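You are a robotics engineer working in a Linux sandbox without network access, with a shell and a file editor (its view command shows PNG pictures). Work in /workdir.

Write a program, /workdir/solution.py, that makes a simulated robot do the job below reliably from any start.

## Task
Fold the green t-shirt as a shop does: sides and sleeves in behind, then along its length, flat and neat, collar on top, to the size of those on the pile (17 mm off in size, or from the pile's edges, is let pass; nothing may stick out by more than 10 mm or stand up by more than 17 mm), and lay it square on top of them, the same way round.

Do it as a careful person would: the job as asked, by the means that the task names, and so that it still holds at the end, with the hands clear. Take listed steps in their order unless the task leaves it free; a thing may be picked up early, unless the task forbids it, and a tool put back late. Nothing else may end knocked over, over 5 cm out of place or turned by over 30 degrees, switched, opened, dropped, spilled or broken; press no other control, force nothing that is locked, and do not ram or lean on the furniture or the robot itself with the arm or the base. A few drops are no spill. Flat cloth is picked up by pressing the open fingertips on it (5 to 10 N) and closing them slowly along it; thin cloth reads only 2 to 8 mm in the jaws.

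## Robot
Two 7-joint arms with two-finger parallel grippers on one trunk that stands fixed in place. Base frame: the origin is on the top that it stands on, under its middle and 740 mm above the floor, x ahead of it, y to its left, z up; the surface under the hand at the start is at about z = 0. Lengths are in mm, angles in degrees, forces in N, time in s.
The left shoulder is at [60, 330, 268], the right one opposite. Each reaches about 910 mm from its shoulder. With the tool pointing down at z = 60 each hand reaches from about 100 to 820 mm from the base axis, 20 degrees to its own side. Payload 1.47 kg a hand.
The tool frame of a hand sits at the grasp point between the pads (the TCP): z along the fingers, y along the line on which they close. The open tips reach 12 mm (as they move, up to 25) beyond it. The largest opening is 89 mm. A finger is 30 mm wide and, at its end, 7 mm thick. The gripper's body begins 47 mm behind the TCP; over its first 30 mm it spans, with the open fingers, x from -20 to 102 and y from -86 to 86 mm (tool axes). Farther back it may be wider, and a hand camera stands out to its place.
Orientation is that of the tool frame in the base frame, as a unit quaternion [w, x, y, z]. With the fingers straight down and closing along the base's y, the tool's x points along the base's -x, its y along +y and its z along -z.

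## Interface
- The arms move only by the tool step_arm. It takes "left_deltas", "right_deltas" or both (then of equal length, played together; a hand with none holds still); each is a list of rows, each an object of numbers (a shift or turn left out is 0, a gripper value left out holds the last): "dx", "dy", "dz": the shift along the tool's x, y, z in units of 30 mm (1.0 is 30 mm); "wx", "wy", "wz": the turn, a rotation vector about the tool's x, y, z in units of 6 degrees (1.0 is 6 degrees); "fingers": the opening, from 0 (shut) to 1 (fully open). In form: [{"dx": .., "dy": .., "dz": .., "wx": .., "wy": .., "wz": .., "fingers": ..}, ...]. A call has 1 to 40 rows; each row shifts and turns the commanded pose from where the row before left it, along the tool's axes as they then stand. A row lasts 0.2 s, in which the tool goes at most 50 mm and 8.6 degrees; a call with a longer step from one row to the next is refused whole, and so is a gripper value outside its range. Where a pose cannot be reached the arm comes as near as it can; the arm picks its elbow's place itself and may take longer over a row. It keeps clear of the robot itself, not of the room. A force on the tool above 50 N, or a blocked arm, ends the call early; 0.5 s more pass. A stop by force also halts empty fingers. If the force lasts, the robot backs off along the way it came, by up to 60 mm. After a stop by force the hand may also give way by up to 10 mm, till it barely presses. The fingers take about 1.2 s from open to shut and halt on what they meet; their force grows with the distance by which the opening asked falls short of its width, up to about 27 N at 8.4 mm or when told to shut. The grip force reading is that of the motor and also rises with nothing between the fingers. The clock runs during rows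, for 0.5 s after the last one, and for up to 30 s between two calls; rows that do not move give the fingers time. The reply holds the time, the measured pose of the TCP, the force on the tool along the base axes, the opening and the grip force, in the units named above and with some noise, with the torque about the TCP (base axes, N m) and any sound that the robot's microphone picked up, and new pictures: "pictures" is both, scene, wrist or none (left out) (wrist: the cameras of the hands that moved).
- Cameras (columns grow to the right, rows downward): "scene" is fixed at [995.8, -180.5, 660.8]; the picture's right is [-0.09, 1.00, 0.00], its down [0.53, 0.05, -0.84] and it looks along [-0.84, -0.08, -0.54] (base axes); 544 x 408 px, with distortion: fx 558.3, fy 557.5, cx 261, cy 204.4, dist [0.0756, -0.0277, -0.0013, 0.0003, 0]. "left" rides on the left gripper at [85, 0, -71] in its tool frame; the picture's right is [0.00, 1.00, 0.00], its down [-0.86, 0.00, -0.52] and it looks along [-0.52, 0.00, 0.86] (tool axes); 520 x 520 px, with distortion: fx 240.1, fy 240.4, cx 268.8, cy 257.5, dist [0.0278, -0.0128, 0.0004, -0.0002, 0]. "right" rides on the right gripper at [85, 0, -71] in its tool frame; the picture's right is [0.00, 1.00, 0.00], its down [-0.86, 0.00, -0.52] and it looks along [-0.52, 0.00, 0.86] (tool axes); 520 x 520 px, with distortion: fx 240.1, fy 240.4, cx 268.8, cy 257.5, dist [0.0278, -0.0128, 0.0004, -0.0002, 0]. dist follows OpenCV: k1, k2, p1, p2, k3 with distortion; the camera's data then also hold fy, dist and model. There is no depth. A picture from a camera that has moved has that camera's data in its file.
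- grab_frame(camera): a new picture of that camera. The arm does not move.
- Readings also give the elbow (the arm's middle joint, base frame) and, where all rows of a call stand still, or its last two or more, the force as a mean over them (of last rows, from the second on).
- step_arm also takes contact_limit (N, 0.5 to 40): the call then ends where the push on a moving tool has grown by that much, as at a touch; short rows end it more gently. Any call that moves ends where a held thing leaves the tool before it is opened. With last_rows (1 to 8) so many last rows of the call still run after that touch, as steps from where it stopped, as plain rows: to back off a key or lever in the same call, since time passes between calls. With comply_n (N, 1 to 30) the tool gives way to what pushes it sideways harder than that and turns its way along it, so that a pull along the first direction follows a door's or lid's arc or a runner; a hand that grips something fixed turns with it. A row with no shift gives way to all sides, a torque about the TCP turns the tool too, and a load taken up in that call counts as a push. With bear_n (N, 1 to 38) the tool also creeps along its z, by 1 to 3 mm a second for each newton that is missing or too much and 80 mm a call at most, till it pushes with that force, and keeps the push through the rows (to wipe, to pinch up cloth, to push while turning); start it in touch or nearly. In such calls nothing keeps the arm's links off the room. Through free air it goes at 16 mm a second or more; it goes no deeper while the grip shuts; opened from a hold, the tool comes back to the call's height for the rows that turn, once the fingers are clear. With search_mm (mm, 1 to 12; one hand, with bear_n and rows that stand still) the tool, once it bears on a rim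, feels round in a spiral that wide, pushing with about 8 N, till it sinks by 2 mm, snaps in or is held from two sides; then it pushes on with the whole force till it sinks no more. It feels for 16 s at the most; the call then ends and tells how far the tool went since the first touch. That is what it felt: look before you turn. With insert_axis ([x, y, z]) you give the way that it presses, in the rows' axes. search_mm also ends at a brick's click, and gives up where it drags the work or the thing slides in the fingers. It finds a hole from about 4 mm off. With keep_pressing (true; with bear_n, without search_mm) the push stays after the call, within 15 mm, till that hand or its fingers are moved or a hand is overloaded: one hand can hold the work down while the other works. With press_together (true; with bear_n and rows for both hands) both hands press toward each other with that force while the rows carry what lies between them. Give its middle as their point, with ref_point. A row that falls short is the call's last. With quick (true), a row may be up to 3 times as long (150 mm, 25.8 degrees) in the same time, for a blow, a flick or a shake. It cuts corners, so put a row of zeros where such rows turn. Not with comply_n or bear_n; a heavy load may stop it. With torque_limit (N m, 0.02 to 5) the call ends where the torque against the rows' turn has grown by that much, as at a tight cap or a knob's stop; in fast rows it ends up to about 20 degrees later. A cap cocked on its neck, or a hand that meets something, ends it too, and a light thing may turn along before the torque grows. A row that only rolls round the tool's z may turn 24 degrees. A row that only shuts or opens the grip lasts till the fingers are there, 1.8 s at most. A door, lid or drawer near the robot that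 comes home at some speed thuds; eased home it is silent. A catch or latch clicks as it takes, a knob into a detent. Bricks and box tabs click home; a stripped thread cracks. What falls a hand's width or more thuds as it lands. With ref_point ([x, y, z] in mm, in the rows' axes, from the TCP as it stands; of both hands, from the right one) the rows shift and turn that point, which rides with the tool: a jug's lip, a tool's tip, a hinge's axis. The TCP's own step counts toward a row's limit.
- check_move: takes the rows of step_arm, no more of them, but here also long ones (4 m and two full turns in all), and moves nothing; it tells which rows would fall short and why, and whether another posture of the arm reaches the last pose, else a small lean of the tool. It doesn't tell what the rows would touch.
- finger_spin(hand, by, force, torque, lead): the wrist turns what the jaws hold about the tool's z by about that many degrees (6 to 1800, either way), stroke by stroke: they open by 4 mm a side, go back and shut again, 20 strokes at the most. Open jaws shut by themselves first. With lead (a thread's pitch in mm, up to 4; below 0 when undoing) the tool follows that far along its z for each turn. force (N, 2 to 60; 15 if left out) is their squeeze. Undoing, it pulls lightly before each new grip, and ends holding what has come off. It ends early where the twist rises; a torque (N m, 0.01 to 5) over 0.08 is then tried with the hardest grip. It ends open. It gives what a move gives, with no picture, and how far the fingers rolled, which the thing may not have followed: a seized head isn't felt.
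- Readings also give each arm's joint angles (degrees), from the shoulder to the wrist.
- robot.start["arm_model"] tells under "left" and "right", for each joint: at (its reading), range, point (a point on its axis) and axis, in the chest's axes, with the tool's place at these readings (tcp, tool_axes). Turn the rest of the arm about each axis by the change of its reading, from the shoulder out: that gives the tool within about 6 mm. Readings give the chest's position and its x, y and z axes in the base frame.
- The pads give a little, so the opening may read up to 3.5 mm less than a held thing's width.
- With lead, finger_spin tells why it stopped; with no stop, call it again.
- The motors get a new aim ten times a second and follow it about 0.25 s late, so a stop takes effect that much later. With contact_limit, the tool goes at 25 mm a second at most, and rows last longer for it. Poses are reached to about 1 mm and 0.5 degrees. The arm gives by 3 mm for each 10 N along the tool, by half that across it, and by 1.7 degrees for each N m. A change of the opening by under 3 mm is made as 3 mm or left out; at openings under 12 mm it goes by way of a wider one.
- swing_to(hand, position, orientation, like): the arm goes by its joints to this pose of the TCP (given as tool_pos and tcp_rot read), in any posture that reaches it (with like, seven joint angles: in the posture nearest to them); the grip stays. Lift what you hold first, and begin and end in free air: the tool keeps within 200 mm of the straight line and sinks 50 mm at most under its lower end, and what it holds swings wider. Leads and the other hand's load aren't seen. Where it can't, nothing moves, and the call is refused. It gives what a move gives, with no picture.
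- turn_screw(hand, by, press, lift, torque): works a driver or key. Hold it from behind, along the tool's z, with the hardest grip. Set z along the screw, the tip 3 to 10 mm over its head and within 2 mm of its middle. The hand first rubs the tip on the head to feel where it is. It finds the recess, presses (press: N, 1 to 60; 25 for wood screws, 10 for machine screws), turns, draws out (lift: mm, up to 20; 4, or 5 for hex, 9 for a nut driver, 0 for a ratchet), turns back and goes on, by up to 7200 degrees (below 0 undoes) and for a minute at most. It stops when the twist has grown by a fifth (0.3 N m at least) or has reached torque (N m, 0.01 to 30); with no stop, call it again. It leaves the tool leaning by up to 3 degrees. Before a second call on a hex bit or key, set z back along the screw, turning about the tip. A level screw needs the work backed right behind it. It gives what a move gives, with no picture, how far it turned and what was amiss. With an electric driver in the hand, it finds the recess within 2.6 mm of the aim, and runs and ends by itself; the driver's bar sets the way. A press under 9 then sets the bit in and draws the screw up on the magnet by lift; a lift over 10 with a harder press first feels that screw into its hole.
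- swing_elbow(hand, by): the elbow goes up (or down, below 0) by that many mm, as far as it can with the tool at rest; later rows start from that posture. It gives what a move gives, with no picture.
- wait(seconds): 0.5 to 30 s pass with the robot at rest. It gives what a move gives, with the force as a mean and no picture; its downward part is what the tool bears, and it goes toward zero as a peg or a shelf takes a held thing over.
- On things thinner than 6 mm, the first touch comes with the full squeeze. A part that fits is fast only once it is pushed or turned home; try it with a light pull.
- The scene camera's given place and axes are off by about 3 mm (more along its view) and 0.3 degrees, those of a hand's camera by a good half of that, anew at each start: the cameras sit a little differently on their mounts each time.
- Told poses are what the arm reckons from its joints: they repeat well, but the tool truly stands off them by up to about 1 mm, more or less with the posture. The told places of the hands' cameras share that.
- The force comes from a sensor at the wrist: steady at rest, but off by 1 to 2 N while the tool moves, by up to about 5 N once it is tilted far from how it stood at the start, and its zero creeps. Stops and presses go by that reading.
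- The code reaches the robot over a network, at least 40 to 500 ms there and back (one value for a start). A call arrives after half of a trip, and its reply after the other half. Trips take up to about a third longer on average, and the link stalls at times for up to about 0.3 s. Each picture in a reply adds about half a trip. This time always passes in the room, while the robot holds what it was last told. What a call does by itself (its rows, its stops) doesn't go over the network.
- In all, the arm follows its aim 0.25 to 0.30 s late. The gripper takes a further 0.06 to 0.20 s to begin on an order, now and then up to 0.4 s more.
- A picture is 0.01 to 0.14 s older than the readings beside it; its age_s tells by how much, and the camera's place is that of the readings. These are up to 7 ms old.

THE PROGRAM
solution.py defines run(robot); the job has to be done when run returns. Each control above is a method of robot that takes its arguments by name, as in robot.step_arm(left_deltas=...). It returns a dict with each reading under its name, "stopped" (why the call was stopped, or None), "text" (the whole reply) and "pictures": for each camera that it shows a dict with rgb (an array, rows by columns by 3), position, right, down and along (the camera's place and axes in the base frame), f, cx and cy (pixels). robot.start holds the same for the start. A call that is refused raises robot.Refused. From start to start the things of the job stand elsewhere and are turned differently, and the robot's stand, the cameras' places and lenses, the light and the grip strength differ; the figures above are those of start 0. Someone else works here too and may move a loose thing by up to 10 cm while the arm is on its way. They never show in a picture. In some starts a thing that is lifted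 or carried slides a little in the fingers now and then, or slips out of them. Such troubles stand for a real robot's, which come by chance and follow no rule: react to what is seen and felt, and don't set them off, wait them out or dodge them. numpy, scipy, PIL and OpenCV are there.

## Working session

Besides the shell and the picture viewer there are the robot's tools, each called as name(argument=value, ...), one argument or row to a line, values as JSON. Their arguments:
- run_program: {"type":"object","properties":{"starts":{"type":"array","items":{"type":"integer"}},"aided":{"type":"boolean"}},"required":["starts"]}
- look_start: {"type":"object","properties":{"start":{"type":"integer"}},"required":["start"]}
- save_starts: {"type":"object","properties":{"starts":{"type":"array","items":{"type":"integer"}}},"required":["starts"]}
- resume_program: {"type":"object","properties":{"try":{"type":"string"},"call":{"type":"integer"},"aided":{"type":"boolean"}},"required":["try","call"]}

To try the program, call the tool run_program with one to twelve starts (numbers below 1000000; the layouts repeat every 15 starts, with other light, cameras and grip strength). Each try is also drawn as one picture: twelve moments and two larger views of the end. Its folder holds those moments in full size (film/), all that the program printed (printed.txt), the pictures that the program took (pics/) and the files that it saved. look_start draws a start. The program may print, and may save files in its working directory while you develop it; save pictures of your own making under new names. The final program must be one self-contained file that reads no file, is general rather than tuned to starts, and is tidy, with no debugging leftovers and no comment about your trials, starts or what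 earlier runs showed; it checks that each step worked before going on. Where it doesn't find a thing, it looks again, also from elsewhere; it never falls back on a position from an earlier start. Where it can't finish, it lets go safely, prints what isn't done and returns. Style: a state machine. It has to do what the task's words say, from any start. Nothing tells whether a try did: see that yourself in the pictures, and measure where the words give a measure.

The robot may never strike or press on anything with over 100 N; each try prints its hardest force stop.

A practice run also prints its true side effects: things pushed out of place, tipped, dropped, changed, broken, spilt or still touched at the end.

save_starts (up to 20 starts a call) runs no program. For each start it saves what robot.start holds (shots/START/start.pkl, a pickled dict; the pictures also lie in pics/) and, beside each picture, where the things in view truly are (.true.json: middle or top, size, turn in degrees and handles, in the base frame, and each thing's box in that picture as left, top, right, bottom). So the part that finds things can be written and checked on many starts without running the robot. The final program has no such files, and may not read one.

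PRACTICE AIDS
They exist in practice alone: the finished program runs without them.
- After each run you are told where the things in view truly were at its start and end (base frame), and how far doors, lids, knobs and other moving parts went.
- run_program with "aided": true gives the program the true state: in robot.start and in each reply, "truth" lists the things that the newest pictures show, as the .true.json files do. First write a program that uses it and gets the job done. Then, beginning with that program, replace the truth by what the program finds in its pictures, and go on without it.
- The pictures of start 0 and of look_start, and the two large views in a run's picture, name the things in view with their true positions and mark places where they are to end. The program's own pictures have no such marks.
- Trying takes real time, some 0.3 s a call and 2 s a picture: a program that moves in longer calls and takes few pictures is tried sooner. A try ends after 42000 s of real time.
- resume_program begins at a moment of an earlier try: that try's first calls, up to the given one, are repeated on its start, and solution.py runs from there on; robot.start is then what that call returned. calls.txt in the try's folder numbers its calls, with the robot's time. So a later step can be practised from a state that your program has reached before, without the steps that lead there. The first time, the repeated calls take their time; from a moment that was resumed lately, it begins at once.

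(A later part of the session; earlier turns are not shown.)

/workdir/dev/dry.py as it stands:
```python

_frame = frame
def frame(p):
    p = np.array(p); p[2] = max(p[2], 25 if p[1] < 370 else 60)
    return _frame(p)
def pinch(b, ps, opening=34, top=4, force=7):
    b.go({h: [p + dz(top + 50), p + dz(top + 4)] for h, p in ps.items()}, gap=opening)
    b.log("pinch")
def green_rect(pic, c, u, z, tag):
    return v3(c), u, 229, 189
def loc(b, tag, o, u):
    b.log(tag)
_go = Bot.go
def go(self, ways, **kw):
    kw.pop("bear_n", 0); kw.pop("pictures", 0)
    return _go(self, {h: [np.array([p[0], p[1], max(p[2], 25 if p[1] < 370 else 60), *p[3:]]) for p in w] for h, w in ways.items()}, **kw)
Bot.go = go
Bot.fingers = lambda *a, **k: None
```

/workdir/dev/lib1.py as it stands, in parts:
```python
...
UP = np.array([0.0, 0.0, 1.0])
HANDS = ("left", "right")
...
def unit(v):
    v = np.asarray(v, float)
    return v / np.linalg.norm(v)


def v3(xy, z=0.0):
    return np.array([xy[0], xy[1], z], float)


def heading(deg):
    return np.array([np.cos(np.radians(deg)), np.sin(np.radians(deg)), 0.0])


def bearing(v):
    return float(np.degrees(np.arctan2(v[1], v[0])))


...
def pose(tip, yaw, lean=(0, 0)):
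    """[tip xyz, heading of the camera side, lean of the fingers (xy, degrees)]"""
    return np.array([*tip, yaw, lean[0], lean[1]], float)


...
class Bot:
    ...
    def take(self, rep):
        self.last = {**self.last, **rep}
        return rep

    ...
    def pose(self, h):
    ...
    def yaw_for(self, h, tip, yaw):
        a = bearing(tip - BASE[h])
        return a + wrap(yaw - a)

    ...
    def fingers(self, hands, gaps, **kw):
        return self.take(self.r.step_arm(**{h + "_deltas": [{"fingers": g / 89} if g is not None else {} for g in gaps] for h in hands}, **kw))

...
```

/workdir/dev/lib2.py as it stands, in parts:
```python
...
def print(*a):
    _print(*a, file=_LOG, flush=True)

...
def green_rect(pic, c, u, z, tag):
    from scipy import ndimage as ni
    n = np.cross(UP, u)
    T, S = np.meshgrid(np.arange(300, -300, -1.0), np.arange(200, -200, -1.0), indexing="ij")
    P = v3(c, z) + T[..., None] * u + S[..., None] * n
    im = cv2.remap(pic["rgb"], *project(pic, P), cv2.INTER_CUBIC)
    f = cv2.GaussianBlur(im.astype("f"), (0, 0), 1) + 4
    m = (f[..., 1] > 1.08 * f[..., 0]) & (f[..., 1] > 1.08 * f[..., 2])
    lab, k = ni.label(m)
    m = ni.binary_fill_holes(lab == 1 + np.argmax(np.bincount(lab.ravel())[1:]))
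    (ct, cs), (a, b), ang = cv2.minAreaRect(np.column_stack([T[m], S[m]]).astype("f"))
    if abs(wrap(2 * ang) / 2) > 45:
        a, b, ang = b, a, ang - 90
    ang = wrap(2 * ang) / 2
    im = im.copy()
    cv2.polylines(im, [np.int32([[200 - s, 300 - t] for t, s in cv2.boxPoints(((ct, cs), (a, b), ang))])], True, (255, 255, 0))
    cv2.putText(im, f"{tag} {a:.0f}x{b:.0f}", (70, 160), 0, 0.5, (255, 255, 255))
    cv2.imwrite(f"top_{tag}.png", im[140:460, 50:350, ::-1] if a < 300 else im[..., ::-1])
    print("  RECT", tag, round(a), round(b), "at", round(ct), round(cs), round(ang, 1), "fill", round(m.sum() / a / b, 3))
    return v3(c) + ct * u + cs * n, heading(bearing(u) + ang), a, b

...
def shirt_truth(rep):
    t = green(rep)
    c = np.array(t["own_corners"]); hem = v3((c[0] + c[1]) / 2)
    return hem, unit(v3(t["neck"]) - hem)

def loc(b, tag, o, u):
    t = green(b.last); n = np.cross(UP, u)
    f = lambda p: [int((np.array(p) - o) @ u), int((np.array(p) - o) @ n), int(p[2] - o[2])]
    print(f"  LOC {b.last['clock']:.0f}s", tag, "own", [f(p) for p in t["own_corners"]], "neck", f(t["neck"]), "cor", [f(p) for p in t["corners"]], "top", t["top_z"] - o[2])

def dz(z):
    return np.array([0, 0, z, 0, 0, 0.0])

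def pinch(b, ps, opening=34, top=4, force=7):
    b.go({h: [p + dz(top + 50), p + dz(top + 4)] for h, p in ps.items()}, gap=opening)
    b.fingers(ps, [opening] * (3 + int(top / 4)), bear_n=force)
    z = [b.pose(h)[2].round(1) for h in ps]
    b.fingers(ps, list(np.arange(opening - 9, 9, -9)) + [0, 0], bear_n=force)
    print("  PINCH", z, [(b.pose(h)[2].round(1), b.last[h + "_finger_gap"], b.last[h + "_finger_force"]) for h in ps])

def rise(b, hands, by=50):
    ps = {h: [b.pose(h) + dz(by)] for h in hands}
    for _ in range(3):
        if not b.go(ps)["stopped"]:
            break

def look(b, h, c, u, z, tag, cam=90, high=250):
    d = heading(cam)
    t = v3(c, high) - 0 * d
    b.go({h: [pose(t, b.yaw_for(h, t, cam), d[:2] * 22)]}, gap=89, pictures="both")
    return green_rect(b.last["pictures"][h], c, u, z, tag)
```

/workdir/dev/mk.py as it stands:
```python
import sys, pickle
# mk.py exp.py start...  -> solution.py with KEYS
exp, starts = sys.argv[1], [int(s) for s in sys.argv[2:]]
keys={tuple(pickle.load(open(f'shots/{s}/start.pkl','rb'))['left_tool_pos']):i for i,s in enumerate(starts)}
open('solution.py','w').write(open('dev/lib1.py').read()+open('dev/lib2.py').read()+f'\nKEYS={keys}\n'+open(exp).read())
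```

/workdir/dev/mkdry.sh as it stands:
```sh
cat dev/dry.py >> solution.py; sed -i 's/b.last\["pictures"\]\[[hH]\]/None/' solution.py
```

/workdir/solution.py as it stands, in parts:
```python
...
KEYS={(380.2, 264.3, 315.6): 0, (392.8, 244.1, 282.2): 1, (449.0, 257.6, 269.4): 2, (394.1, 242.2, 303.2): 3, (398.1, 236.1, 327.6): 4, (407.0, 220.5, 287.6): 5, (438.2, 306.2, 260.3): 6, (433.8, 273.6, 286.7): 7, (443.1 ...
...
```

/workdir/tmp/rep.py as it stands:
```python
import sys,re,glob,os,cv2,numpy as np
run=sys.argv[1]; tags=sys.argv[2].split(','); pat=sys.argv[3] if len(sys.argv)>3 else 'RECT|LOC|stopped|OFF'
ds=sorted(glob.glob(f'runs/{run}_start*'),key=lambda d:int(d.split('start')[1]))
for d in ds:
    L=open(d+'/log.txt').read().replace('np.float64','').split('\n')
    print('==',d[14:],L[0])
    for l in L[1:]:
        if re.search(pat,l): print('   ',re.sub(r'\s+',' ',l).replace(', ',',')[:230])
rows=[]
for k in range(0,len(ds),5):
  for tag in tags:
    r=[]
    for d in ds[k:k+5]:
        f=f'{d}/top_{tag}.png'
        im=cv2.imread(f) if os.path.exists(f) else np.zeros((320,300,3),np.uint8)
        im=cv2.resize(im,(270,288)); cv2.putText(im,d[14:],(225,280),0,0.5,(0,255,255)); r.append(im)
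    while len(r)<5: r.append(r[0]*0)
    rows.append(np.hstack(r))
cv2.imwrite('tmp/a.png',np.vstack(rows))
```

```bash
cd /workdir; grep -E "LOC.*(folded|turned|at pile|end)" runs/013_start133/log.txt | cut -c1-220; python3 - <<'EOF'
s=open('dev/lib2.py').read()
s=s.replace("    return v3(c) + ct * u + cs * n, heading(bearing(u) + ang), a, b","    global PTS\n    PTS = P[m]\n    return v3(c) + ct * u + cs * n, heading(bearing(u) + ang), a, b")
s=s.replace('''[f(p) for p in t["corners"]], "top", t["top_z"] - o[2])''','''[f(p) for p in t["corners"]], "top", t["top_z"] - o[2], [(x["name"][7], x["centre"][:2], x["yaw"]) for x in b.last["truth"] if "fold" in x["name"] and o[2] > 9])''')
s=s.replace("b.go({h: [p + dz(top + 50), p + dz(top + 4)] for h, p in ps.items()}, gap=opening)","b.go({h: [p + dz(top + 50), p + dz(top + 4 - max(0, opening - 60) / 3)] for h, p in ps.items()}, gap=opening)")
s=s.replace("[opening] * (3 + int(top / 4))","[opening] * (3 if top < 6 else 7)")
s=s.replace('''z = [b.pose(h)[2].round(1) for h in ps]''','''z = [float(b.pose(h)[2].round(1)) for h in ps]''').replace("[(b.pose(h)[2].round(1), b.last","[(float(b.pose(h)[2].round(1)), b.last")
open('dev/lib2.py','w').write(s)
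EOF
cat > dev/e8.py <<'EOF'
VAR = [dict(op=64), dict(op=64, t=220, f=10, h=55), dict(op=76, t=216, press=1), dict(op=76, t=222, f=10, h=72),
       dict(op=88, t=216, press=1, h=70, ins=34, cop=60), dict(op=88, t=222, dir=-60), dict(op=64, S=66, step=14, dir=-20),
       dict(op=76, inward=1, lean=20), dict(op=64, apex=225, k=1.08, ins=34, cop=60), dict(op=76, w=(83, 83), ins=20, cop=40)]

def dab(b, h, p, gap, f, top):
    b.go({h: [p + dz(top + 40), p + dz(top)]}, gap=gap, step=35)
    b.fingers([h], [gap] * 7, bear_n=f)

def run(robot):
    b = Bot(robot)
    V = VAR[KEYS[tuple(robot.start["left_tool_pos"])]]
    print(V)
    hem, u = shirt_truth(robot.start)
    top, low = "left", "right"
    T = {top: 395, low: 25}
    st = {top: 3, low: -3}
    w = dict(zip((top, low), V.get("w", (79, 79))))
    for h in HANDS:
        b.take(robot.swing_elbow(hand=h, by=100))
    def P(fr, h, s, z, k=1):
        o, a, sg = fr
        p = o + (T[h] + k * st[h]) * a + s * sg * np.cross(UP, a) + z * UP
        return pose(p, b.yaw_for(h, p, bearing(a)))
    F0 = (hem, u, -1)
    hem, u = np.array([400., -200, 0]), heading(90)
    n = np.cross(UP, u)
    F1, F2 = (hem, u, -1), (hem, u, 1)
    b.go({h: [P(F0, h, 95, 200)] for h in HANDS}, gap=34, step=48)
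    pinch(b, {h: P(F0, h, w[h], 0, 0) for h in HANDS})
    b.go({h: [P(F0, h, w[h] - 3, 40), (P(F0, h, 50, 120) * 2 + P(F1, h, -100, 120)) / 3] + [P(F1, h, w[h] + s, z) for s, z in [(-215, 195), (-110, 110), (-40, 40), (0, 12)]] for h in HANDS}, step=25)
    b.fingers(HANDS, [22])
    b.go({h: [P(F1, h, w[h] + 5, 45), P(F1, h, 40, 70)] for h in HANDS}, step=35)
    pinch(b, {h: P(F2, h, w[h] + 0, 0, 0) for h in HANDS})
    b.go({h: [P(F2, h, w[h] + s, z) for s, z in [(-3, 35), (-65, 110), (-130, 160), (-190, 192), (-172, 165), (-140, 128), (-85, 90), (-35, 50), (3, 12)]] for h in HANDS}, step=22)
    b.fingers(HANDS, [22])
    b.go({h: [P(F2, h, w[h] + 8, 45), P(F2, h, 40, 100)] for h in HANDS}, step=35, pictures="wrist")
    loc(b, "fold2", hem, u)
    S = {"left": V.get("S", 58), "right": -V.get("S", 58)}
    Y = {"left": 0 if V.get("inward") else -180, "right": 0}
    def Q(h, t, z, k=1.0):
        return pose(v3(c, z) + t * u + S[h] * k * n, Y[h], -n[:2] * np.sign(S[h]) * V.get("lean", 15))
    c = hem + V.get("t", 213) * u + 8 * n
    op, k = V.get("op", 40), V.get("k", 1.04)
    b.go({"left": [pose([360, 200, 150], Y["left"] / 3), Q("left", 40, 110, 1.4)], "right": [pose([450, -150, 150], 40), Q("right", -40, 110, 1.4)]}, gap=op, step=45)
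    pinch(b, {h: Q(h, 0, 0) for h in HANDS}, op, 12, V.get("f", 7))
    A = V.get("apex", 245)
    up = [(0, 40), (25, 140), (70, A - 25), (90, A)]
    down = [(t - 125, z) for t, z in [(190, min(195, A - 25)), (105, 112), (50, 50), (20, 14)]]
    b.go({h: [Q(h, t, z, k) for t, z in up + down] for h in HANDS}, step=V.get("step", 22))
    c = c - 125 * u
    b.fingers(HANDS, [40])
    b.go({h: [Q(h, 14, 50, 1.04), Q(h, 20, 120, 1.3)] for h in HANDS}, step=35)
    b.go({"right": [pose([470, -200, 160], 0), pose([430, -330, 200], 0)], "left": [b.pose("left") + dz(20), b.pose("left") + dz(80)]}, step=45)
    b.take(robot.swing_elbow(hand="left", by=100))
    H = "left"
    c, u, L, W = look(b, H, c + 115 * u, u, 14, "folded")
    loc(b, "folded", c, u)
    pile, pu = np.array([246., 481, 42]), heading(-2)
    pm = np.cross(UP, pu)
    d = -heading(bearing(pu) + V.get("dir", -40))
    stage = v3(pile) - 317 * d
    if V.get("press"):
        dab(b, H, pose(c, bearing(u)), 80, 9, 12)
        b.go({H: [pose(v3(c + (stage - c) * 0.3, b.pose(H)[2]), bearing(pu)), pose(v3(stage, b.pose(H)[2]), bearing(pu))]}, step=15, turn=5, bear_n=9)
        rise(b, [H])
        c, u, L, W = look(b, H, stage, pu, 14, "staged")
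    m = np.cross(UP, u)
    e = unit(m - u)
    k = (PTS - c) @ e
    g = v3(PTS[k > k.max() - 5].mean(0)) - V.get("ins", 26) * heading(bearing(u) + 140)
    gt, gs = (g - c) @ u, (g - c) @ m
    print("  CORNER", round(gt), round(gs))
    y, y1 = bearing(u) + 50, bearing(pu) + 50
    cop = V.get("cop", 46)
    b.go({H: [pose(v3(g, 120), y)]}, gap=cop)
    lean = V.get("lean", 0)
    pinch(b, {H: pose(g, y, -heading(y)[:2] * lean)}, cop, 16)
    h = V.get("h", 62)
    G = gt * pu + gs * pm
    way = [pose(v3(g, 24), y, -heading(y)[:2] * lean)]
    if not V.get("press"):
        for fr in np.linspace(0.1, 1, 10):
            a = heading(bearing(u) + min(1, 1.0 * fr) * (bearing(pu) - bearing(u)))
            way.append(pose(v3(c + (stage - c) * fr, 24) + gt * a + gs * np.cross(UP, a), bearing(a) + 50, -heading(bearing(a) + 50)[:2] * lean))
        b.go({H: way}, step=18, turn=5, pictures="both")
        loc(b, "turned", stage, pu)
    g = stage + G
    E = v3(pile) + G + 3 * d
    ln = -heading(y1)[:2] * lean
    b.go({H: [pose(v3(g + 3 * d, 40), y1, ln), pose(v3(g + 25 * d, h), y1, ln), pose(v3(E - 130 * d, h), y1, ln)]}, step=15, turn=5, pictures="both")
    loc(b, "half", pile, pu)
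    b.go({H: [pose(v3(E - 30 * d, h), y1, ln), pose(v3(E, 42 + 13), y1, ln)]}, step=15)
    b.fingers([H], [40])
    rise(b, [H], 60)
    look(b, H, pile + [20, 0, 0], pu, 54, "end", high=290)
    c, u, L, W = green_rect(b.last["pictures"][H], pile, pu, 54, "end")
    loc(b, "end", pile, pu)
    dab(b, H, pose(c, bearing(u)), 80, 5, 56)
    b.go({H: [pose(v3(pile + 10 * pm, b.pose(H)[2]), bearing(pu) + 4)]}, step=5, turn=2, bear_n=5)
    rise(b, [H])
    for t in (-92,):
        for s in (-22, 22):
            dab(b, H, pose(v3(pile) + t * pu + (s + 10) * pm, bearing(pu)), 84, 14, 60)
            rise(b, [H], 35)
    look(b, H, pile + [20, 0, 0], pu, 54, "fixed", high=290)
    green_rect(b.last["pictures"][H], pile, pu, 54, "fixed")
    loc(b, "fixed", pile, pu)
EOF
cat >> dev/dry.py <<'EOF'
def green_rect(pic, c, u, z, tag):
    global PTS
    PTS = np.array([v3(c) - 105 * u + 85 * np.cross(UP, u)])
    return v3(c), u, 229, 189
EOF
python3 dev/mk.py dev/e8.py 13 28 43 58 73 88 103 118 133 148; sh dev/mkdry.sh
```

```text
  LOC 85s folded own [[58, 81, 7], [53, -67, 6], [29, -4, 14], [29, -12, 19]] neck [102, 8, 2] cor [[84, -120, 3], [82, 113, 15], [-110, 90, 28], [-106, -100, 4]] top 40.0
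  LOC 105s turned own [[1, -17, 6], [-97, -131, 6], [-68, -71, 6], [-75, -76, 11]] neck [-6, -98, 2] cor [[-109, 100, 12], [-243, -46, 13], [-102, -188, 12], [43, -2, 8]] top 37.0
  LOC 109s at pile own [[188, -69, -28], [136, -219, -37], [144, -151, -35], [133, -153, -29]] neck [205, -147, -40] cor [[42, -20, 50], [-29, -190, -27], [154, -268, -27], [216, -45, -13]] top 61.0
  LOC 118s end own [[84, 48, 10], [47, -114, -14], [44, -45, 5], [27, -35, 9]] neck [97, -11, 1] cor [[-100, 96, 3], [-127, -102, 9], [63, -142, 7], [82, 94, 18]] top 33.0
```

run_program(
  starts=[118,103],
  aided=true,
)

```text
start 118: the program ran to its end; ended at 80 s after 31 calls; force stops 0; side effects: none; picture: runs/016_start118/film.png
truly, at the start (base frame, mm): green t-shirt middle [233.0, 21.0, 2.0], its own corners (two of the hem, then the upper outer ends) [[34.0, -184.0, 2.0], [364.0, -232.0, 2.0], [499.0, 98.0, 3.0], [0.0, 171.0, 3.0]], the middle of its top edge [263.0, 222.0, 2.0], 100% lying open; folded blue t-shirt middle [246.0, 481.0, 31.0], turned -92.0 degrees; folded yellow t-shirt middle [256.0, 470.0, 10.0], turned -95.0 degrees
truly, at the end (base frame, mm): green t-shirt middle [233.0, 21.0, 2.0], its own corners (two of the hem, then the upper outer ends) [[34.0, -184.0, 2.0], [364.0, -232.0, 2.0], [499.0, 98.0, 3.0], [0.0, 171.0, 3.0]], the middle of its top edge [263.0, 222.0, 2.0], 100% lying open; folded blue t-shirt middle [246.0, 481.0, 31.0], turned -92.0 degrees; folded yellow t-shirt middle [256.0, 470.0, 10.0], turned -95.0 degrees

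start 103: the program ran to its end; ended at 88 s after 31 calls; force stops 0; side effects: none; picture: runs/016_start103/film.png
truly, at the start (base frame, mm): green t-shirt middle [233.0, 21.0, 2.0], its own corners (two of the hem, then the upper outer ends) [[34.0, -184.0, 2.0], [364.0, -232.0, 2.0], [499.0, 98.0, 3.0], [0.0, 171.0, 3.0]], the middle of its top edge [263.0, 222.0, 2.0], 100% lying open; folded blue t-shirt middle [246.0, 481.0, 31.0], turned -92.0 degrees; folded yellow t-shirt middle [256.0, 470.0, 10.0], turned -95.0 degrees
truly, at the end (base frame, mm): green t-shirt middle [233.0, 21.0, 2.0], its own corners (two of the hem, then the upper outer ends) [[34.0, -184.0, 2.0], [364.0, -232.0, 2.0], [499.0, 98.0, 3.0], [0.0, 171.0, 3.0]], the middle of its top edge [263.0, 222.0, 2.0], 100% lying open; folded blue t-shirt middle [246.0, 481.0, 31.0], turned -92.0 degrees; folded yellow t-shirt middle [256.0, 470.0, 10.0], turned -95.0 degrees
```

```bash
cd /workdir; grep -E "OFF|stopped" runs/016_*/log.txt | cut -c1-330;  python3 dev/mk.py dev/e8.py 13 28 43 58 73 88 103 118 133 148
```

```text
runs/016_start103/log.txt:   OFF left [-1.1 -0.4 15.8  0.1 -0.1  0. ] ["left hand out of reach, approached as far as the arm can: row 4 (row 4: the arm would meet the robot's body; short by 17.0 mm and 0.0 degrees)"]
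runs/016_start118/log.txt:   OFF left [-0.5 -0.2 16.6  0.1 -0.  -0.1] ["left hand out of reach, approached as far as the arm can: row 4 (row 4: the arm would meet the robot's body; short by 17.0 mm and 0.0 degrees)"]
```

run_program(
  starts=[13,28,43,58,73,88,103,118,133,148],
  aided=true,
)

```text
start 13: the program ran to its end; ended at 125 s after 47 calls; force stops 0; side effects: none; picture: runs/017_start13/film.png
truly, at the start (base frame, mm): green t-shirt middle [233.0, 21.0, 2.0], its own corners (two of the hem, then the upper outer ends) [[34.0, -184.0, 2.0], [364.0, -232.0, 2.0], [499.0, 98.0, 3.0], [0.0, 171.0, 3.0]], the middle of its top edge [263.0, 222.0, 2.0], 100% lying open; folded blue t-shirt middle [246.0, 481.0, 31.0], turned -92.0 degrees; folded yellow t-shirt middle [256.0, 470.0, 10.0], turned -95.0 degrees
truly, at the end (base frame, mm): green t-shirt middle [221.0, 471.0, 49.0], its own corners (two of the hem, then the upper outer ends) [[311.0, 483.0, 51.0], [288.0, 397.0, 33.0], [280.0, 458.0, 51.0], [268.0, 440.0, 55.0]], the middle of its top edge [332.0, 486.0, 42.0], 30% lying open; folded blue t-shirt middle [222.0, 512.0, 31.0], turned -98.0 degrees; folded yellow t-shirt middle [245.0, 480.0, 10.0], turned -97.0 degrees

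start 28: the program ran to its end; ended at 126 s after 47 calls; force stops 0; side effects: none; picture: runs/017_start28/film.png
truly, at the start (base frame, mm): green t-shirt middle [233.0, 21.0, 2.0], its own corners (two of the hem, then the upper outer ends) [[34.0, -184.0, 2.0], [364.0, -232.0, 2.0], [499.0, 98.0, 3.0], [0.0, 171.0, 3.0]], the middle of its top edge [263.0, 222.0, 2.0], 100% lying open; folded blue t-shirt middle [246.0, 481.0, 31.0], turned -92.0 degrees; folded yellow t-shirt middle [256.0, 470.0, 10.0], turned -95.0 degrees
truly, at the end (base frame, mm): green t-shirt middle [212.0, 470.0, 28.0], its own corners (two of the hem, then the upper outer ends) [[321.0, 510.0, 9.0], [285.0, 406.0, 7.0], [254.0, 443.0, 18.0], [233.0, 417.0, 21.0]], the middle of its top edge [319.0, 461.0, 2.0], 27% lying open; folded yellow t-shirt middle [177.0, 545.0, 10.0], turned -103.0 degrees; folded blue t-shirt middle [128.0, 639.0, 31.0], turned -111.0 degrees

start 43: the program ran to its end; ended at 143 s after 52 calls; force stops 0; side effects: none; picture: runs/017_start43/film.png
truly, at the start (base frame, mm): green t-shirt middle [233.0, 21.0, 2.0], its own corners (two of the hem, then the upper outer ends) [[34.0, -184.0, 2.0], [364.0, -232.0, 2.0], [499.0, 98.0, 3.0], [0.0, 171.0, 3.0]], the middle of its top edge [263.0, 222.0, 2.0], 100% lying open; folded blue t-shirt middle [246.0, 481.0, 31.0], turned -92.0 degrees; folded yellow t-shirt middle [256.0, 470.0, 10.0], turned -95.0 degrees
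truly, at the end (base frame, mm): green t-shirt middle [230.0, 475.0, 52.0], its own corners (two of the hem, then the upper outer ends) [[342.0, 512.0, 52.0], [322.0, 405.0, 47.0], [276.0, 458.0, 46.0], [252.0, 449.0, 51.0]], the middle of its top edge [325.0, 501.0, 59.0], 27% lying open; folded blue t-shirt middle [240.0, 488.0, 31.0], turned -93.0 degrees; folded yellow t-shirt middle [255.0, 471.0, 10.0], turned -95.0 degrees

start 58: the program ran to its end; ended at 137 s after 47 calls; force stops 0; side effects: none; picture: runs/017_start58/film.png
truly, at the start (base frame, mm): green t-shirt middle [233.0, 21.0, 2.0], its own corners (two of the hem, then the upper outer ends) [[34.0, -184.0, 2.0], [364.0, -232.0, 2.0], [499.0, 98.0, 3.0], [0.0, 171.0, 3.0]], the middle of its top edge [263.0, 222.0, 2.0], 100% lying open; folded blue t-shirt middle [246.0, 481.0, 31.0], turned -92.0 degrees; folded yellow t-shirt middle [256.0, 470.0, 10.0], turned -95.0 degrees
truly, at the end (base frame, mm): green t-shirt middle [228.0, 468.0, 51.0], its own corners (two of the hem, then the upper outer ends) [[342.0, 489.0, 57.0], [311.0, 370.0, 28.0], [277.0, 468.0, 47.0], [252.0, 441.0, 50.0]], the middle of its top edge [324.0, 471.0, 56.0], 29% lying open; folded blue t-shirt middle [243.0, 486.0, 31.0], turned -93.0 degrees; folded yellow t-shirt middle [256.0, 470.0, 10.0], turned -95.0 degrees

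start 73: the program ran to its end; ended at 163 s after 52 calls; force stops 0; side effects: none; picture: runs/017_start73/film.png
truly, at the start (base frame, mm): green t-shirt middle [233.0, 21.0, 2.0], its own corners (two of the hem, then the upper outer ends) [[34.0, -184.0, 2.0], [364.0, -232.0, 2.0], [499.0, 98.0, 3.0], [0.0, 171.0, 3.0]], the middle of its top edge [263.0, 222.0, 2.0], 100% lying open; folded blue t-shirt middle [246.0, 481.0, 31.0], turned -92.0 degrees; folded yellow t-shirt middle [256.0, 470.0, 10.0], turned -95.0 degrees
truly, at the end (base frame, mm): green t-shirt middle [223.0, 478.0, 53.0], its own corners (two of the hem, then the upper outer ends) [[336.0, 502.0, 52.0], [323.0, 419.0, 51.0], [264.0, 530.0, 51.0], [243.0, 423.0, 56.0]], the middle of its top edge [320.0, 465.0, 48.0], 26% lying open; folded blue t-shirt middle [246.0, 481.0, 31.0], turned -92.0 degrees; folded yellow t-shirt middle [256.0, 470.0, 10.0], turned -95.0 degrees

start 88: the program ran to its end; ended at 129 s after 47 calls; force stops 0; side effects: none; picture: runs/017_start88/film.png
truly, at the start (base frame, mm): green t-shirt middle [233.0, 21.0, 2.0], its own corners (two of the hem, then the upper outer ends) [[34.0, -184.0, 2.0], [364.0, -232.0, 2.0], [499.0, 98.0, 3.0], [0.0, 171.0, 3.0]], the middle of its top edge [263.0, 222.0, 2.0], 100% lying open; folded blue t-shirt middle [246.0, 481.0, 31.0], turned -92.0 degrees; folded yellow t-shirt middle [256.0, 470.0, 10.0], turned -95.0 degrees
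truly, at the end (base frame, mm): green t-shirt middle [222.0, 461.0, 39.0], its own corners (two of the hem, then the upper outer ends) [[327.0, 458.0, 62.0], [312.0, 387.0, 11.0], [265.0, 443.0, 33.0], [254.0, 428.0, 38.0]], the middle of its top edge [321.0, 449.0, 64.0], 27% lying open; folded blue t-shirt middle [231.0, 554.0, 31.0], turned -97.0 degrees; folded yellow t-shirt middle [256.0, 516.0, 10.0], turned -88.0 degrees

start 103: the program ran to its end; ended at 135 s after 48 calls; force stops 0; side effects: none; picture: runs/017_start103/film.png
truly, at the start (base frame, mm): green t-shirt middle [233.0, 21.0, 2.0], its own corners (two of the hem, then the upper outer ends) [[34.0, -184.0, 2.0], [364.0, -232.0, 2.0], [499.0, 98.0, 3.0], [0.0, 171.0, 3.0]], the middle of its top edge [263.0, 222.0, 2.0], 100% lying open; folded blue t-shirt middle [246.0, 481.0, 31.0], turned -92.0 degrees; folded yellow t-shirt middle [256.0, 470.0, 10.0], turned -95.0 degrees
truly, at the end (base frame, mm): green t-shirt middle [239.0, 491.0, 50.0], its own corners (two of the hem, then the upper outer ends) [[323.0, 518.0, 38.0], [329.0, 465.0, 28.0], [290.0, 500.0, 46.0], [302.0, 467.0, 56.0]], the middle of its top edge [332.0, 494.0, 17.0], 28% lying open; folded blue t-shirt middle [190.0, 501.0, 31.0], turned -84.0 degrees

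start 118: the program ran to its end; ended at 129 s after 47 calls; force stops 0; side effects: none; picture: runs/017_start118/film.png
truly, at the start (base frame, mm): green t-shirt middle [233.0, 21.0, 2.0], its own corners (two of the hem, then the upper outer ends) [[34.0, -184.0, 2.0], [364.0, -232.0, 2.0], [499.0, 98.0, 3.0], [0.0, 171.0, 3.0]], the middle of its top edge [263.0, 222.0, 2.0], 100% lying open; folded blue t-shirt middle [246.0, 481.0, 31.0], turned -92.0 degrees; folded yellow t-shirt middle [256.0, 470.0, 10.0], turned -95.0 degrees
truly, at the end (base frame, mm): green t-shirt middle [225.0, 477.0, 50.0], its own corners (two of the hem, then the upper outer ends) [[328.0, 526.0, 59.0], [301.0, 404.0, 48.0], [288.0, 472.0, 46.0], [266.0, 439.0, 52.0]], the middle of its top edge [338.0, 476.0, 42.0], 30% lying open; folded blue t-shirt middle [225.0, 503.0, 31.0], turned -94.0 degrees

start 133: the program ran to its end; ended at 129 s after 47 calls; force stops 0; side effects: none; picture: runs/017_start133/film.png
truly, at the start (base frame, mm): green t-shirt middle [233.0, 21.0, 2.0], its own corners (two of the hem, then the upper outer ends) [[34.0, -184.0, 2.0], [364.0, -232.0, 2.0], [499.0, 98.0, 3.0], [0.0, 171.0, 3.0]], the middle of its top edge [263.0, 222.0, 2.0], 100% lying open; folded blue t-shirt middle [246.0, 481.0, 31.0], turned -92.0 degrees; folded yellow t-shirt middle [256.0, 470.0, 10.0], turned -95.0 degrees
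truly, at the end (base frame, mm): green t-shirt middle [231.0, 487.0, 52.0], its own corners (two of the hem, then the upper outer ends) [[313.0, 528.0, 51.0], [330.0, 450.0, 48.0], [287.0, 523.0, 50.0], [267.0, 444.0, 55.0]], the middle of its top edge [341.0, 486.0, 43.0], 28% lying open; folded blue t-shirt middle [246.0, 481.0, 31.0], turned -92.0 degrees; folded yellow t-shirt middle [256.0, 470.0, 10.0], turned -95.0 degrees

start 148: the program ran to its end; ended at 132 s after 47 calls; force stops 0; side effects: none; picture: runs/017_start148/film.png
truly, at the start (base frame, mm): green t-shirt middle [233.0, 21.0, 2.0], its own corners (two of the hem, then the upper outer ends) [[34.0, -184.0, 2.0], [364.0, -232.0, 2.0], [499.0, 98.0, 3.0], [0.0, 171.0, 3.0]], the middle of its top edge [263.0, 222.0, 2.0], 100% lying open; folded blue t-shirt middle [246.0, 481.0, 31.0], turned -92.0 degrees; folded yellow t-shirt middle [256.0, 470.0, 10.0], turned -95.0 degrees
truly, at the end (base frame, mm): green t-shirt middle [232.0, 462.0, 51.0], its own corners (two of the hem, then the upper outer ends) [[279.0, 486.0, 52.0], [283.0, 378.0, 24.0], [320.0, 451.0, 43.0], [274.0, 462.0, 62.0]], the middle of its top edge [346.0, 456.0, 23.0], 30% lying open; folded blue t-shirt middle [225.0, 510.0, 31.0], turned -97.0 degrees
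```

```bash
cd /workdir; sed -i 's/\[:230\]/[:260]/' tmp/rep.py; python3 tmp/rep.py 017 folded,end,fixed 'LOC.*(folded|end|fixed)|passed|OFF|CORNER' | grep -v "held thing"| sed -E 's/LOC [0-9]+s //; s/OFF.*(meet the robot).*/OFF body/'; for s in 13 28 43 58 73 88 103 118 133 148; do grep PINCH runs/017_start$s/log.txt | tail -2 | tr '\n' ' '; echo; done
```

```text
== 13 {'op': 64}
     folded own [[64,43,3],[58,-27,4],[32,18,6],[33,-36,14]] neck [100,0,2] cor [[94,-97,4],[89,99,9],[-101,85,29],[-100,-86,14]] top 38.0 []
     CORNER -87 63
     end own [[61,-1,8],[40,-85,-7],[20,-30,4],[0,-49,17]] neck [71,-17,1] cor [[-99,86,17],[-143,-75,10],[32,-124,-17],[82,78,9]] top 37.0 [('b',[222.0,512.0],-98.0),('y',[245.0,480.0],-97.0)]
     OFF body
     fixed own [[64,4,9],[44,-82,-9],[34,-21,9],[23,-40,13]] neck [85,7,0] cor [[-107,85,8],[-131,-82,2],[72,-108,-15],[82,90,5]] top 31.0 [('b',[222.0,512.0],-98.0),('y',[245.0,480.0],-97.0)]
== 28 {'op': 64, 't': 220, 'f': 10, 'h': 55}
     OFF left [-3.6 1.3 -9.2 0.2 -0.3 -0.1] []
     folded own [[65,69,1],[68,-29,4],[18,-2,5],[18,-62,17]] neck [97,-7,2] cor [[88,-106,9],[94,81,13],[-101,72,13],[-109,-89,6]] top 49.0 []
     CORNER -84 62
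     end own [[72,24,-31],[41,-74,-36],[6,-38,-23],[-18,-68,-24]] neck [61,-23,-40] cor [[-104,73,17],[-136,-80,-9],[26,-135,-31],[84,59,-14]] top 43.0 [('y',[177.0,545.0],-103.0),('b',[128.0,639.0],-111.0)]
     OFF left [ 0. 0.6 -15.4 -0.2 -0.1 0.2] []
     OFF body
     fixed own [[73,31,-33],[41,-73,-35],[9,-37,-24],[-10,-64,-21]] neck [73,-17,-40] cor [[-103,84,10],[-137,-73,-37],[34,-127,-32],[87,71,-33]] top 29.0 [('y',[177.0,545.0],-103.0),('b',[128.0,639.0],-111.0)]
== 43 {'op': 76, 't': 216, 'press': 1}
     folded own [[86,75,6],[68,-47,1],[27,-8,5],[13,-50,14]] neck [102,0,2] cor [[92,-98,8],[99,82,26],[-81,83,17],[-95,-93,31]] top 37.0 []
     CORNER -72 60
     end own [[96,30,10],[75,-77,6],[25,-33,4],[-3,-51,17]] neck [81,7,18] cor [[-79,87,26],[-120,-81,20],[52,-131,-33],[103,57,5]] top 39.0 [('b',[240.0,488.0],-93.0),('y',[255.0,471.0],-95.0)]
     fixed own [[94,34,10],[78,-73,5],[30,-21,4],[7,-31,9]] neck [78,22,17] cor [[-89,91,19],[-118,-81,22],[54,-128,-35],[100,61,5]] top 39.0 [('b',[240.0,488.0],-93.0),('y',[255.0,471.0],-95.0)]
== 58 {'op': 76, 't': 222, 'f': 10, 'h': 72}
     folded own [[51,61,2],[71,-33,5],[8,10,6],[2,-51,22]] neck [90,-3,2] cor [[88,-93,8],[91,82,19],[-96,76,20],[-95,-87,14]] top 42.0 []
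     CORNER -78 59
     end own [[90,-10,11],[62,-114,-19],[18,-46,5],[-22,-69,16]] neck [68,-38,6] cor [[-91,76,21],[-125,-86,17],[25,-154,-40],[87,42,6]] top 47.0 [('b',[242.0,486.0],-93.0),('y',[256.0,470.0],-95.0)]
     OFF body
     fixed own [[95,11,15],[68,-108,-14],[31,-11,5],[7,-39,8]] neck [78,-7,14] cor [[-102,81,8],[-119,-87,17],[34,-146,-40],[88,71,7]] top 35.0 [('b',[243.0,486.0],-93.0),('y',[256.0,470.0],-95.0)]
== 73 {'op': 88, 't': 216, 'press': 1, 'h': 70, 'ins': 34, 'cop': 60}
     folded own [[66,65,1],[78,-35,2],[30,50,13],[18,-64,25]] neck [95,-1,2] cor [[92,-90,9],[93,85,24],[-97,76,12],[-100,-87,17]] top 39.0 []
     CORNER -75 46
     end own [[89,24,10],[78,-59,9],[16,48,9],[-5,-61,14]] neck [69,-18,5] cor [[-100,73,6],[-125,-75,14],[61,-112,-11],[91,69,10]] top 40.0 [('b',[246.0,481.0],-92.0),('y',[256.0,470.0],-95.0)]
     fixed own [[89,24,10],[79,-59,9],[16,49,9],[0,-58,14]] neck [74,-13,6] cor [[-102,78,9],[-116,-85,14],[61,-110,-12],[91,69,10]] top 31.0 [('b',[246.0,481.0],-92.0),('y',[256.0,470.0],-95.0)]
== 88 {'op': 88, 't': 222, 'dir': -60}
     folded own [[68,31,6],[60,-12,1],[32,13,7],[29,-37,28]] neck [93,-4,2] cor [[88,-92,9],[85,101,13],[-100,79,19],[-95,-83,7]] top 38.0 []
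     CORNER -79 63
     end own [[45,-62,15],[25,-119,-30],[-10,-58,-5],[-36,-71,-1]] neck [36,-70,16] cor [[-80,89,23],[-161,-58,-8],[-13,-158,-40],[76,22,1]] top 34.0 [('b',[231.0,543.0],-113.0),('y',[242.0,493.0],-102.0)]
     OFF body
     fixed own [[81,-20,20],[69,-91,-31],[20,-37,-9],[9,-52,-4]] neck [76,-29,22] cor [[-92,84,10],[-130,-83,-19],[38,-140,-40],[81,65,1]] top 31.0 [('b',[231.0,554.0],-97.0),('y',[256.0,516.0],-88.0)]
== 103 {'op': 64, 'S': 66, 'step': 14, 'dir': -20}
     folded own [[83,40,6],[73,-29,4],[38,8,5],[58,-22,18]] neck [100,-5,2] cor [[97,-95,6],[86,101,4],[-92,85,21],[-96,-88,33]] top 36.0 []
     CORNER -82 64
     end own [[75,39,-3],[83,-13,-14],[43,20,4],[56,-12,14]] neck [85,14,-23] cor [[72,117,-15],[-107,84,27],[-104,-80,12],[98,-80,-6]] top 35.0 [('b',[190.0,501.0],-84.0),('y',[217.0,494.0],-88.0)]
     OFF body
     fixed own [[75,39,-4],[83,-13,-14],[43,20,4],[56,-12,14]] neck [85,15,-25] cor [[80,111,-12],[-113,85,14],[-103,-79,13],[96,-81,-14]] top 28.0 [('b',[190.0,501.0],-84.0)]
== 118 {'op': 76, 'inward': 1, 'lean': 20}
     folded own [[65,64,1],[73,-21,2],[53,30,12],[35,-42,20]] neck [100,-3,2] cor [[91,-103,7],[92,93,10],[-101,81,23],[-101,-82,19]] top 41.0 []
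     CORNER -82 66
     end own [[75,19,14],[55,-76,7],[40,-12,5],[-6,-60,15]] neck [70,-38,7] cor [[-92,92,23],[-143,-75,9],[30,-137,9],[86,56,12]] top 34.0 [('b',[225.0,503.0],-94.0),('y',[248.0,477.0],-95.0)]
     fixed own [[80,47,17],[57,-75,6],[42,-7,4],[21,-41,10]] neck [92,-1,0] cor [[-102,96,15],[-132,-78,9],[60,-111,-13],[86,88,7]] top 37.0 [('b',[225.0,503.0],-94.0)]
== 133 {'op': 64, 'apex': 225, 'k': 1.08, 'ins': 34, 'cop': 60}
     folded own [[61,55,3],[71,-28,6],[35,40,15],[27,-44,17]] neck [102,-6,2] cor [[99,-96,9],[93,91,7],[-99,88,4],[-102,-87,16]] top 37.0 []
     CORNER -80 62
     end own [[54,17,9],[54,-63,7],[27,16,7],[-10,-57,15]] neck [70,-34,1] cor [[-103,92,32],[-144,-65,9],[40,-126,33],[84,62,11]] top 39.0 [('b',[246.0,481.0],-93.0),('y',[256.0,470.0],-95.0)]
     OFF body
     fixed own [[65,49,9],[85,-28,6],[39,43,8],[22,-36,13]] neck [94,8,1] cor [[83,103,10],[-115,82,5],[-105,-81,11],[91,-86,36]] top 38.0 [('b',[246.0,481.0],-92.0),('y',[256.0,470.0],-95.0)]
== 148 {'op': 76, 'w': (83, 83), 'ins': 20, 'cop': 40}
     folded own [[19,44,4],[55,-55,9],[49,23,1],[43,2,19]] neck [110,-6,2] cor [[93,-108,15],[86,109,1],[-84,96,18],[-91,-82,17]] top 49.0 []
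     CORNER -74 75
     end own [[29,3,11],[34,-108,-13],[71,-34,1],[22,-30,18]] neck [96,-32,-17] cor [[-77,96,9],[-118,-77,7],[60,-139,3],[95,72,8]] top 40.0 [('b',[225.0,510.0],-97.0),('y',[246.0,481.0],-96.0)]
     OFF body
     fixed own [[32,6,10],[40,-101,-18],[75,-27,1],[28,-18,20]] neck [100,-21,-19] cor [[-91,98,15],[-113,-78,16],[74,-128,-5],[95,82,7]] top 35.0 [('b',[225.0,510.0],-97.0)]
  PINCH [3.3, 3.7] [(8.0, 8.4, 26.9), (8.2, 7.2, 20.7)]   PINCH [9.0] [(10.5, 8.8, 26.4)] 
  PINCH [1.9, 2.1] [(7.4, 7.9, 16.8), (7.7, 8.2, 17.5)]   PINCH [9.0] [(10.5, 7.9, 17.1)] 
  PINCH [0.0, -0.4] [(8.1, 8.4, 27.7), (8.0, 7.5, 23.8)]   PINCH [7.3] [(9.1, 8.4, 27.4)] 
  PINCH [-1.4, -0.5] [(7.5, 9.9, 19.0), (8.5, 9.1, 20.2)]   PINCH [6.6] [(8.2, 7.6, 17.6)] 
  PINCH [-3.1, -4.2] [(9.0, 9.7, 22.3), (8.1, 9.7, 24.9)]   PINCH [5.4] [(10.2, 9.7, 25.6)] 
  PINCH [-5.1, -4.9] [(7.5, 8.8, 21.6), (7.6, 8.4, 21.9)]   PINCH [8.0] [(8.6, 8.0, 19.0)] 
  PINCH [3.3, 1.9] [(7.7, 7.6, 20.5), (7.2, 7.6, 15.4)]   PINCH [8.1] [(9.3, 7.6, 18.6)] 
  PINCH [4.0, 1.3] [(9.5, 7.1, 16.6), (9.1, 8.4, 15.2)]   PINCH [13.1] [(12.2, 8.4, 22.8)] 
  PINCH [2.9, 3.3] [(7.5, 7.5, 22.4), (7.8, 7.2, 16.6)]   PINCH [4.2] [(8.1, 8.8, 27.9)] 
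  PINCH [-2.1, -0.3] [(5.8, 5.3, 27.9), (7.8, 8.9, 26.2)]   PINCH [7.7] [(6.6, 5.5, 18.7)] 
```

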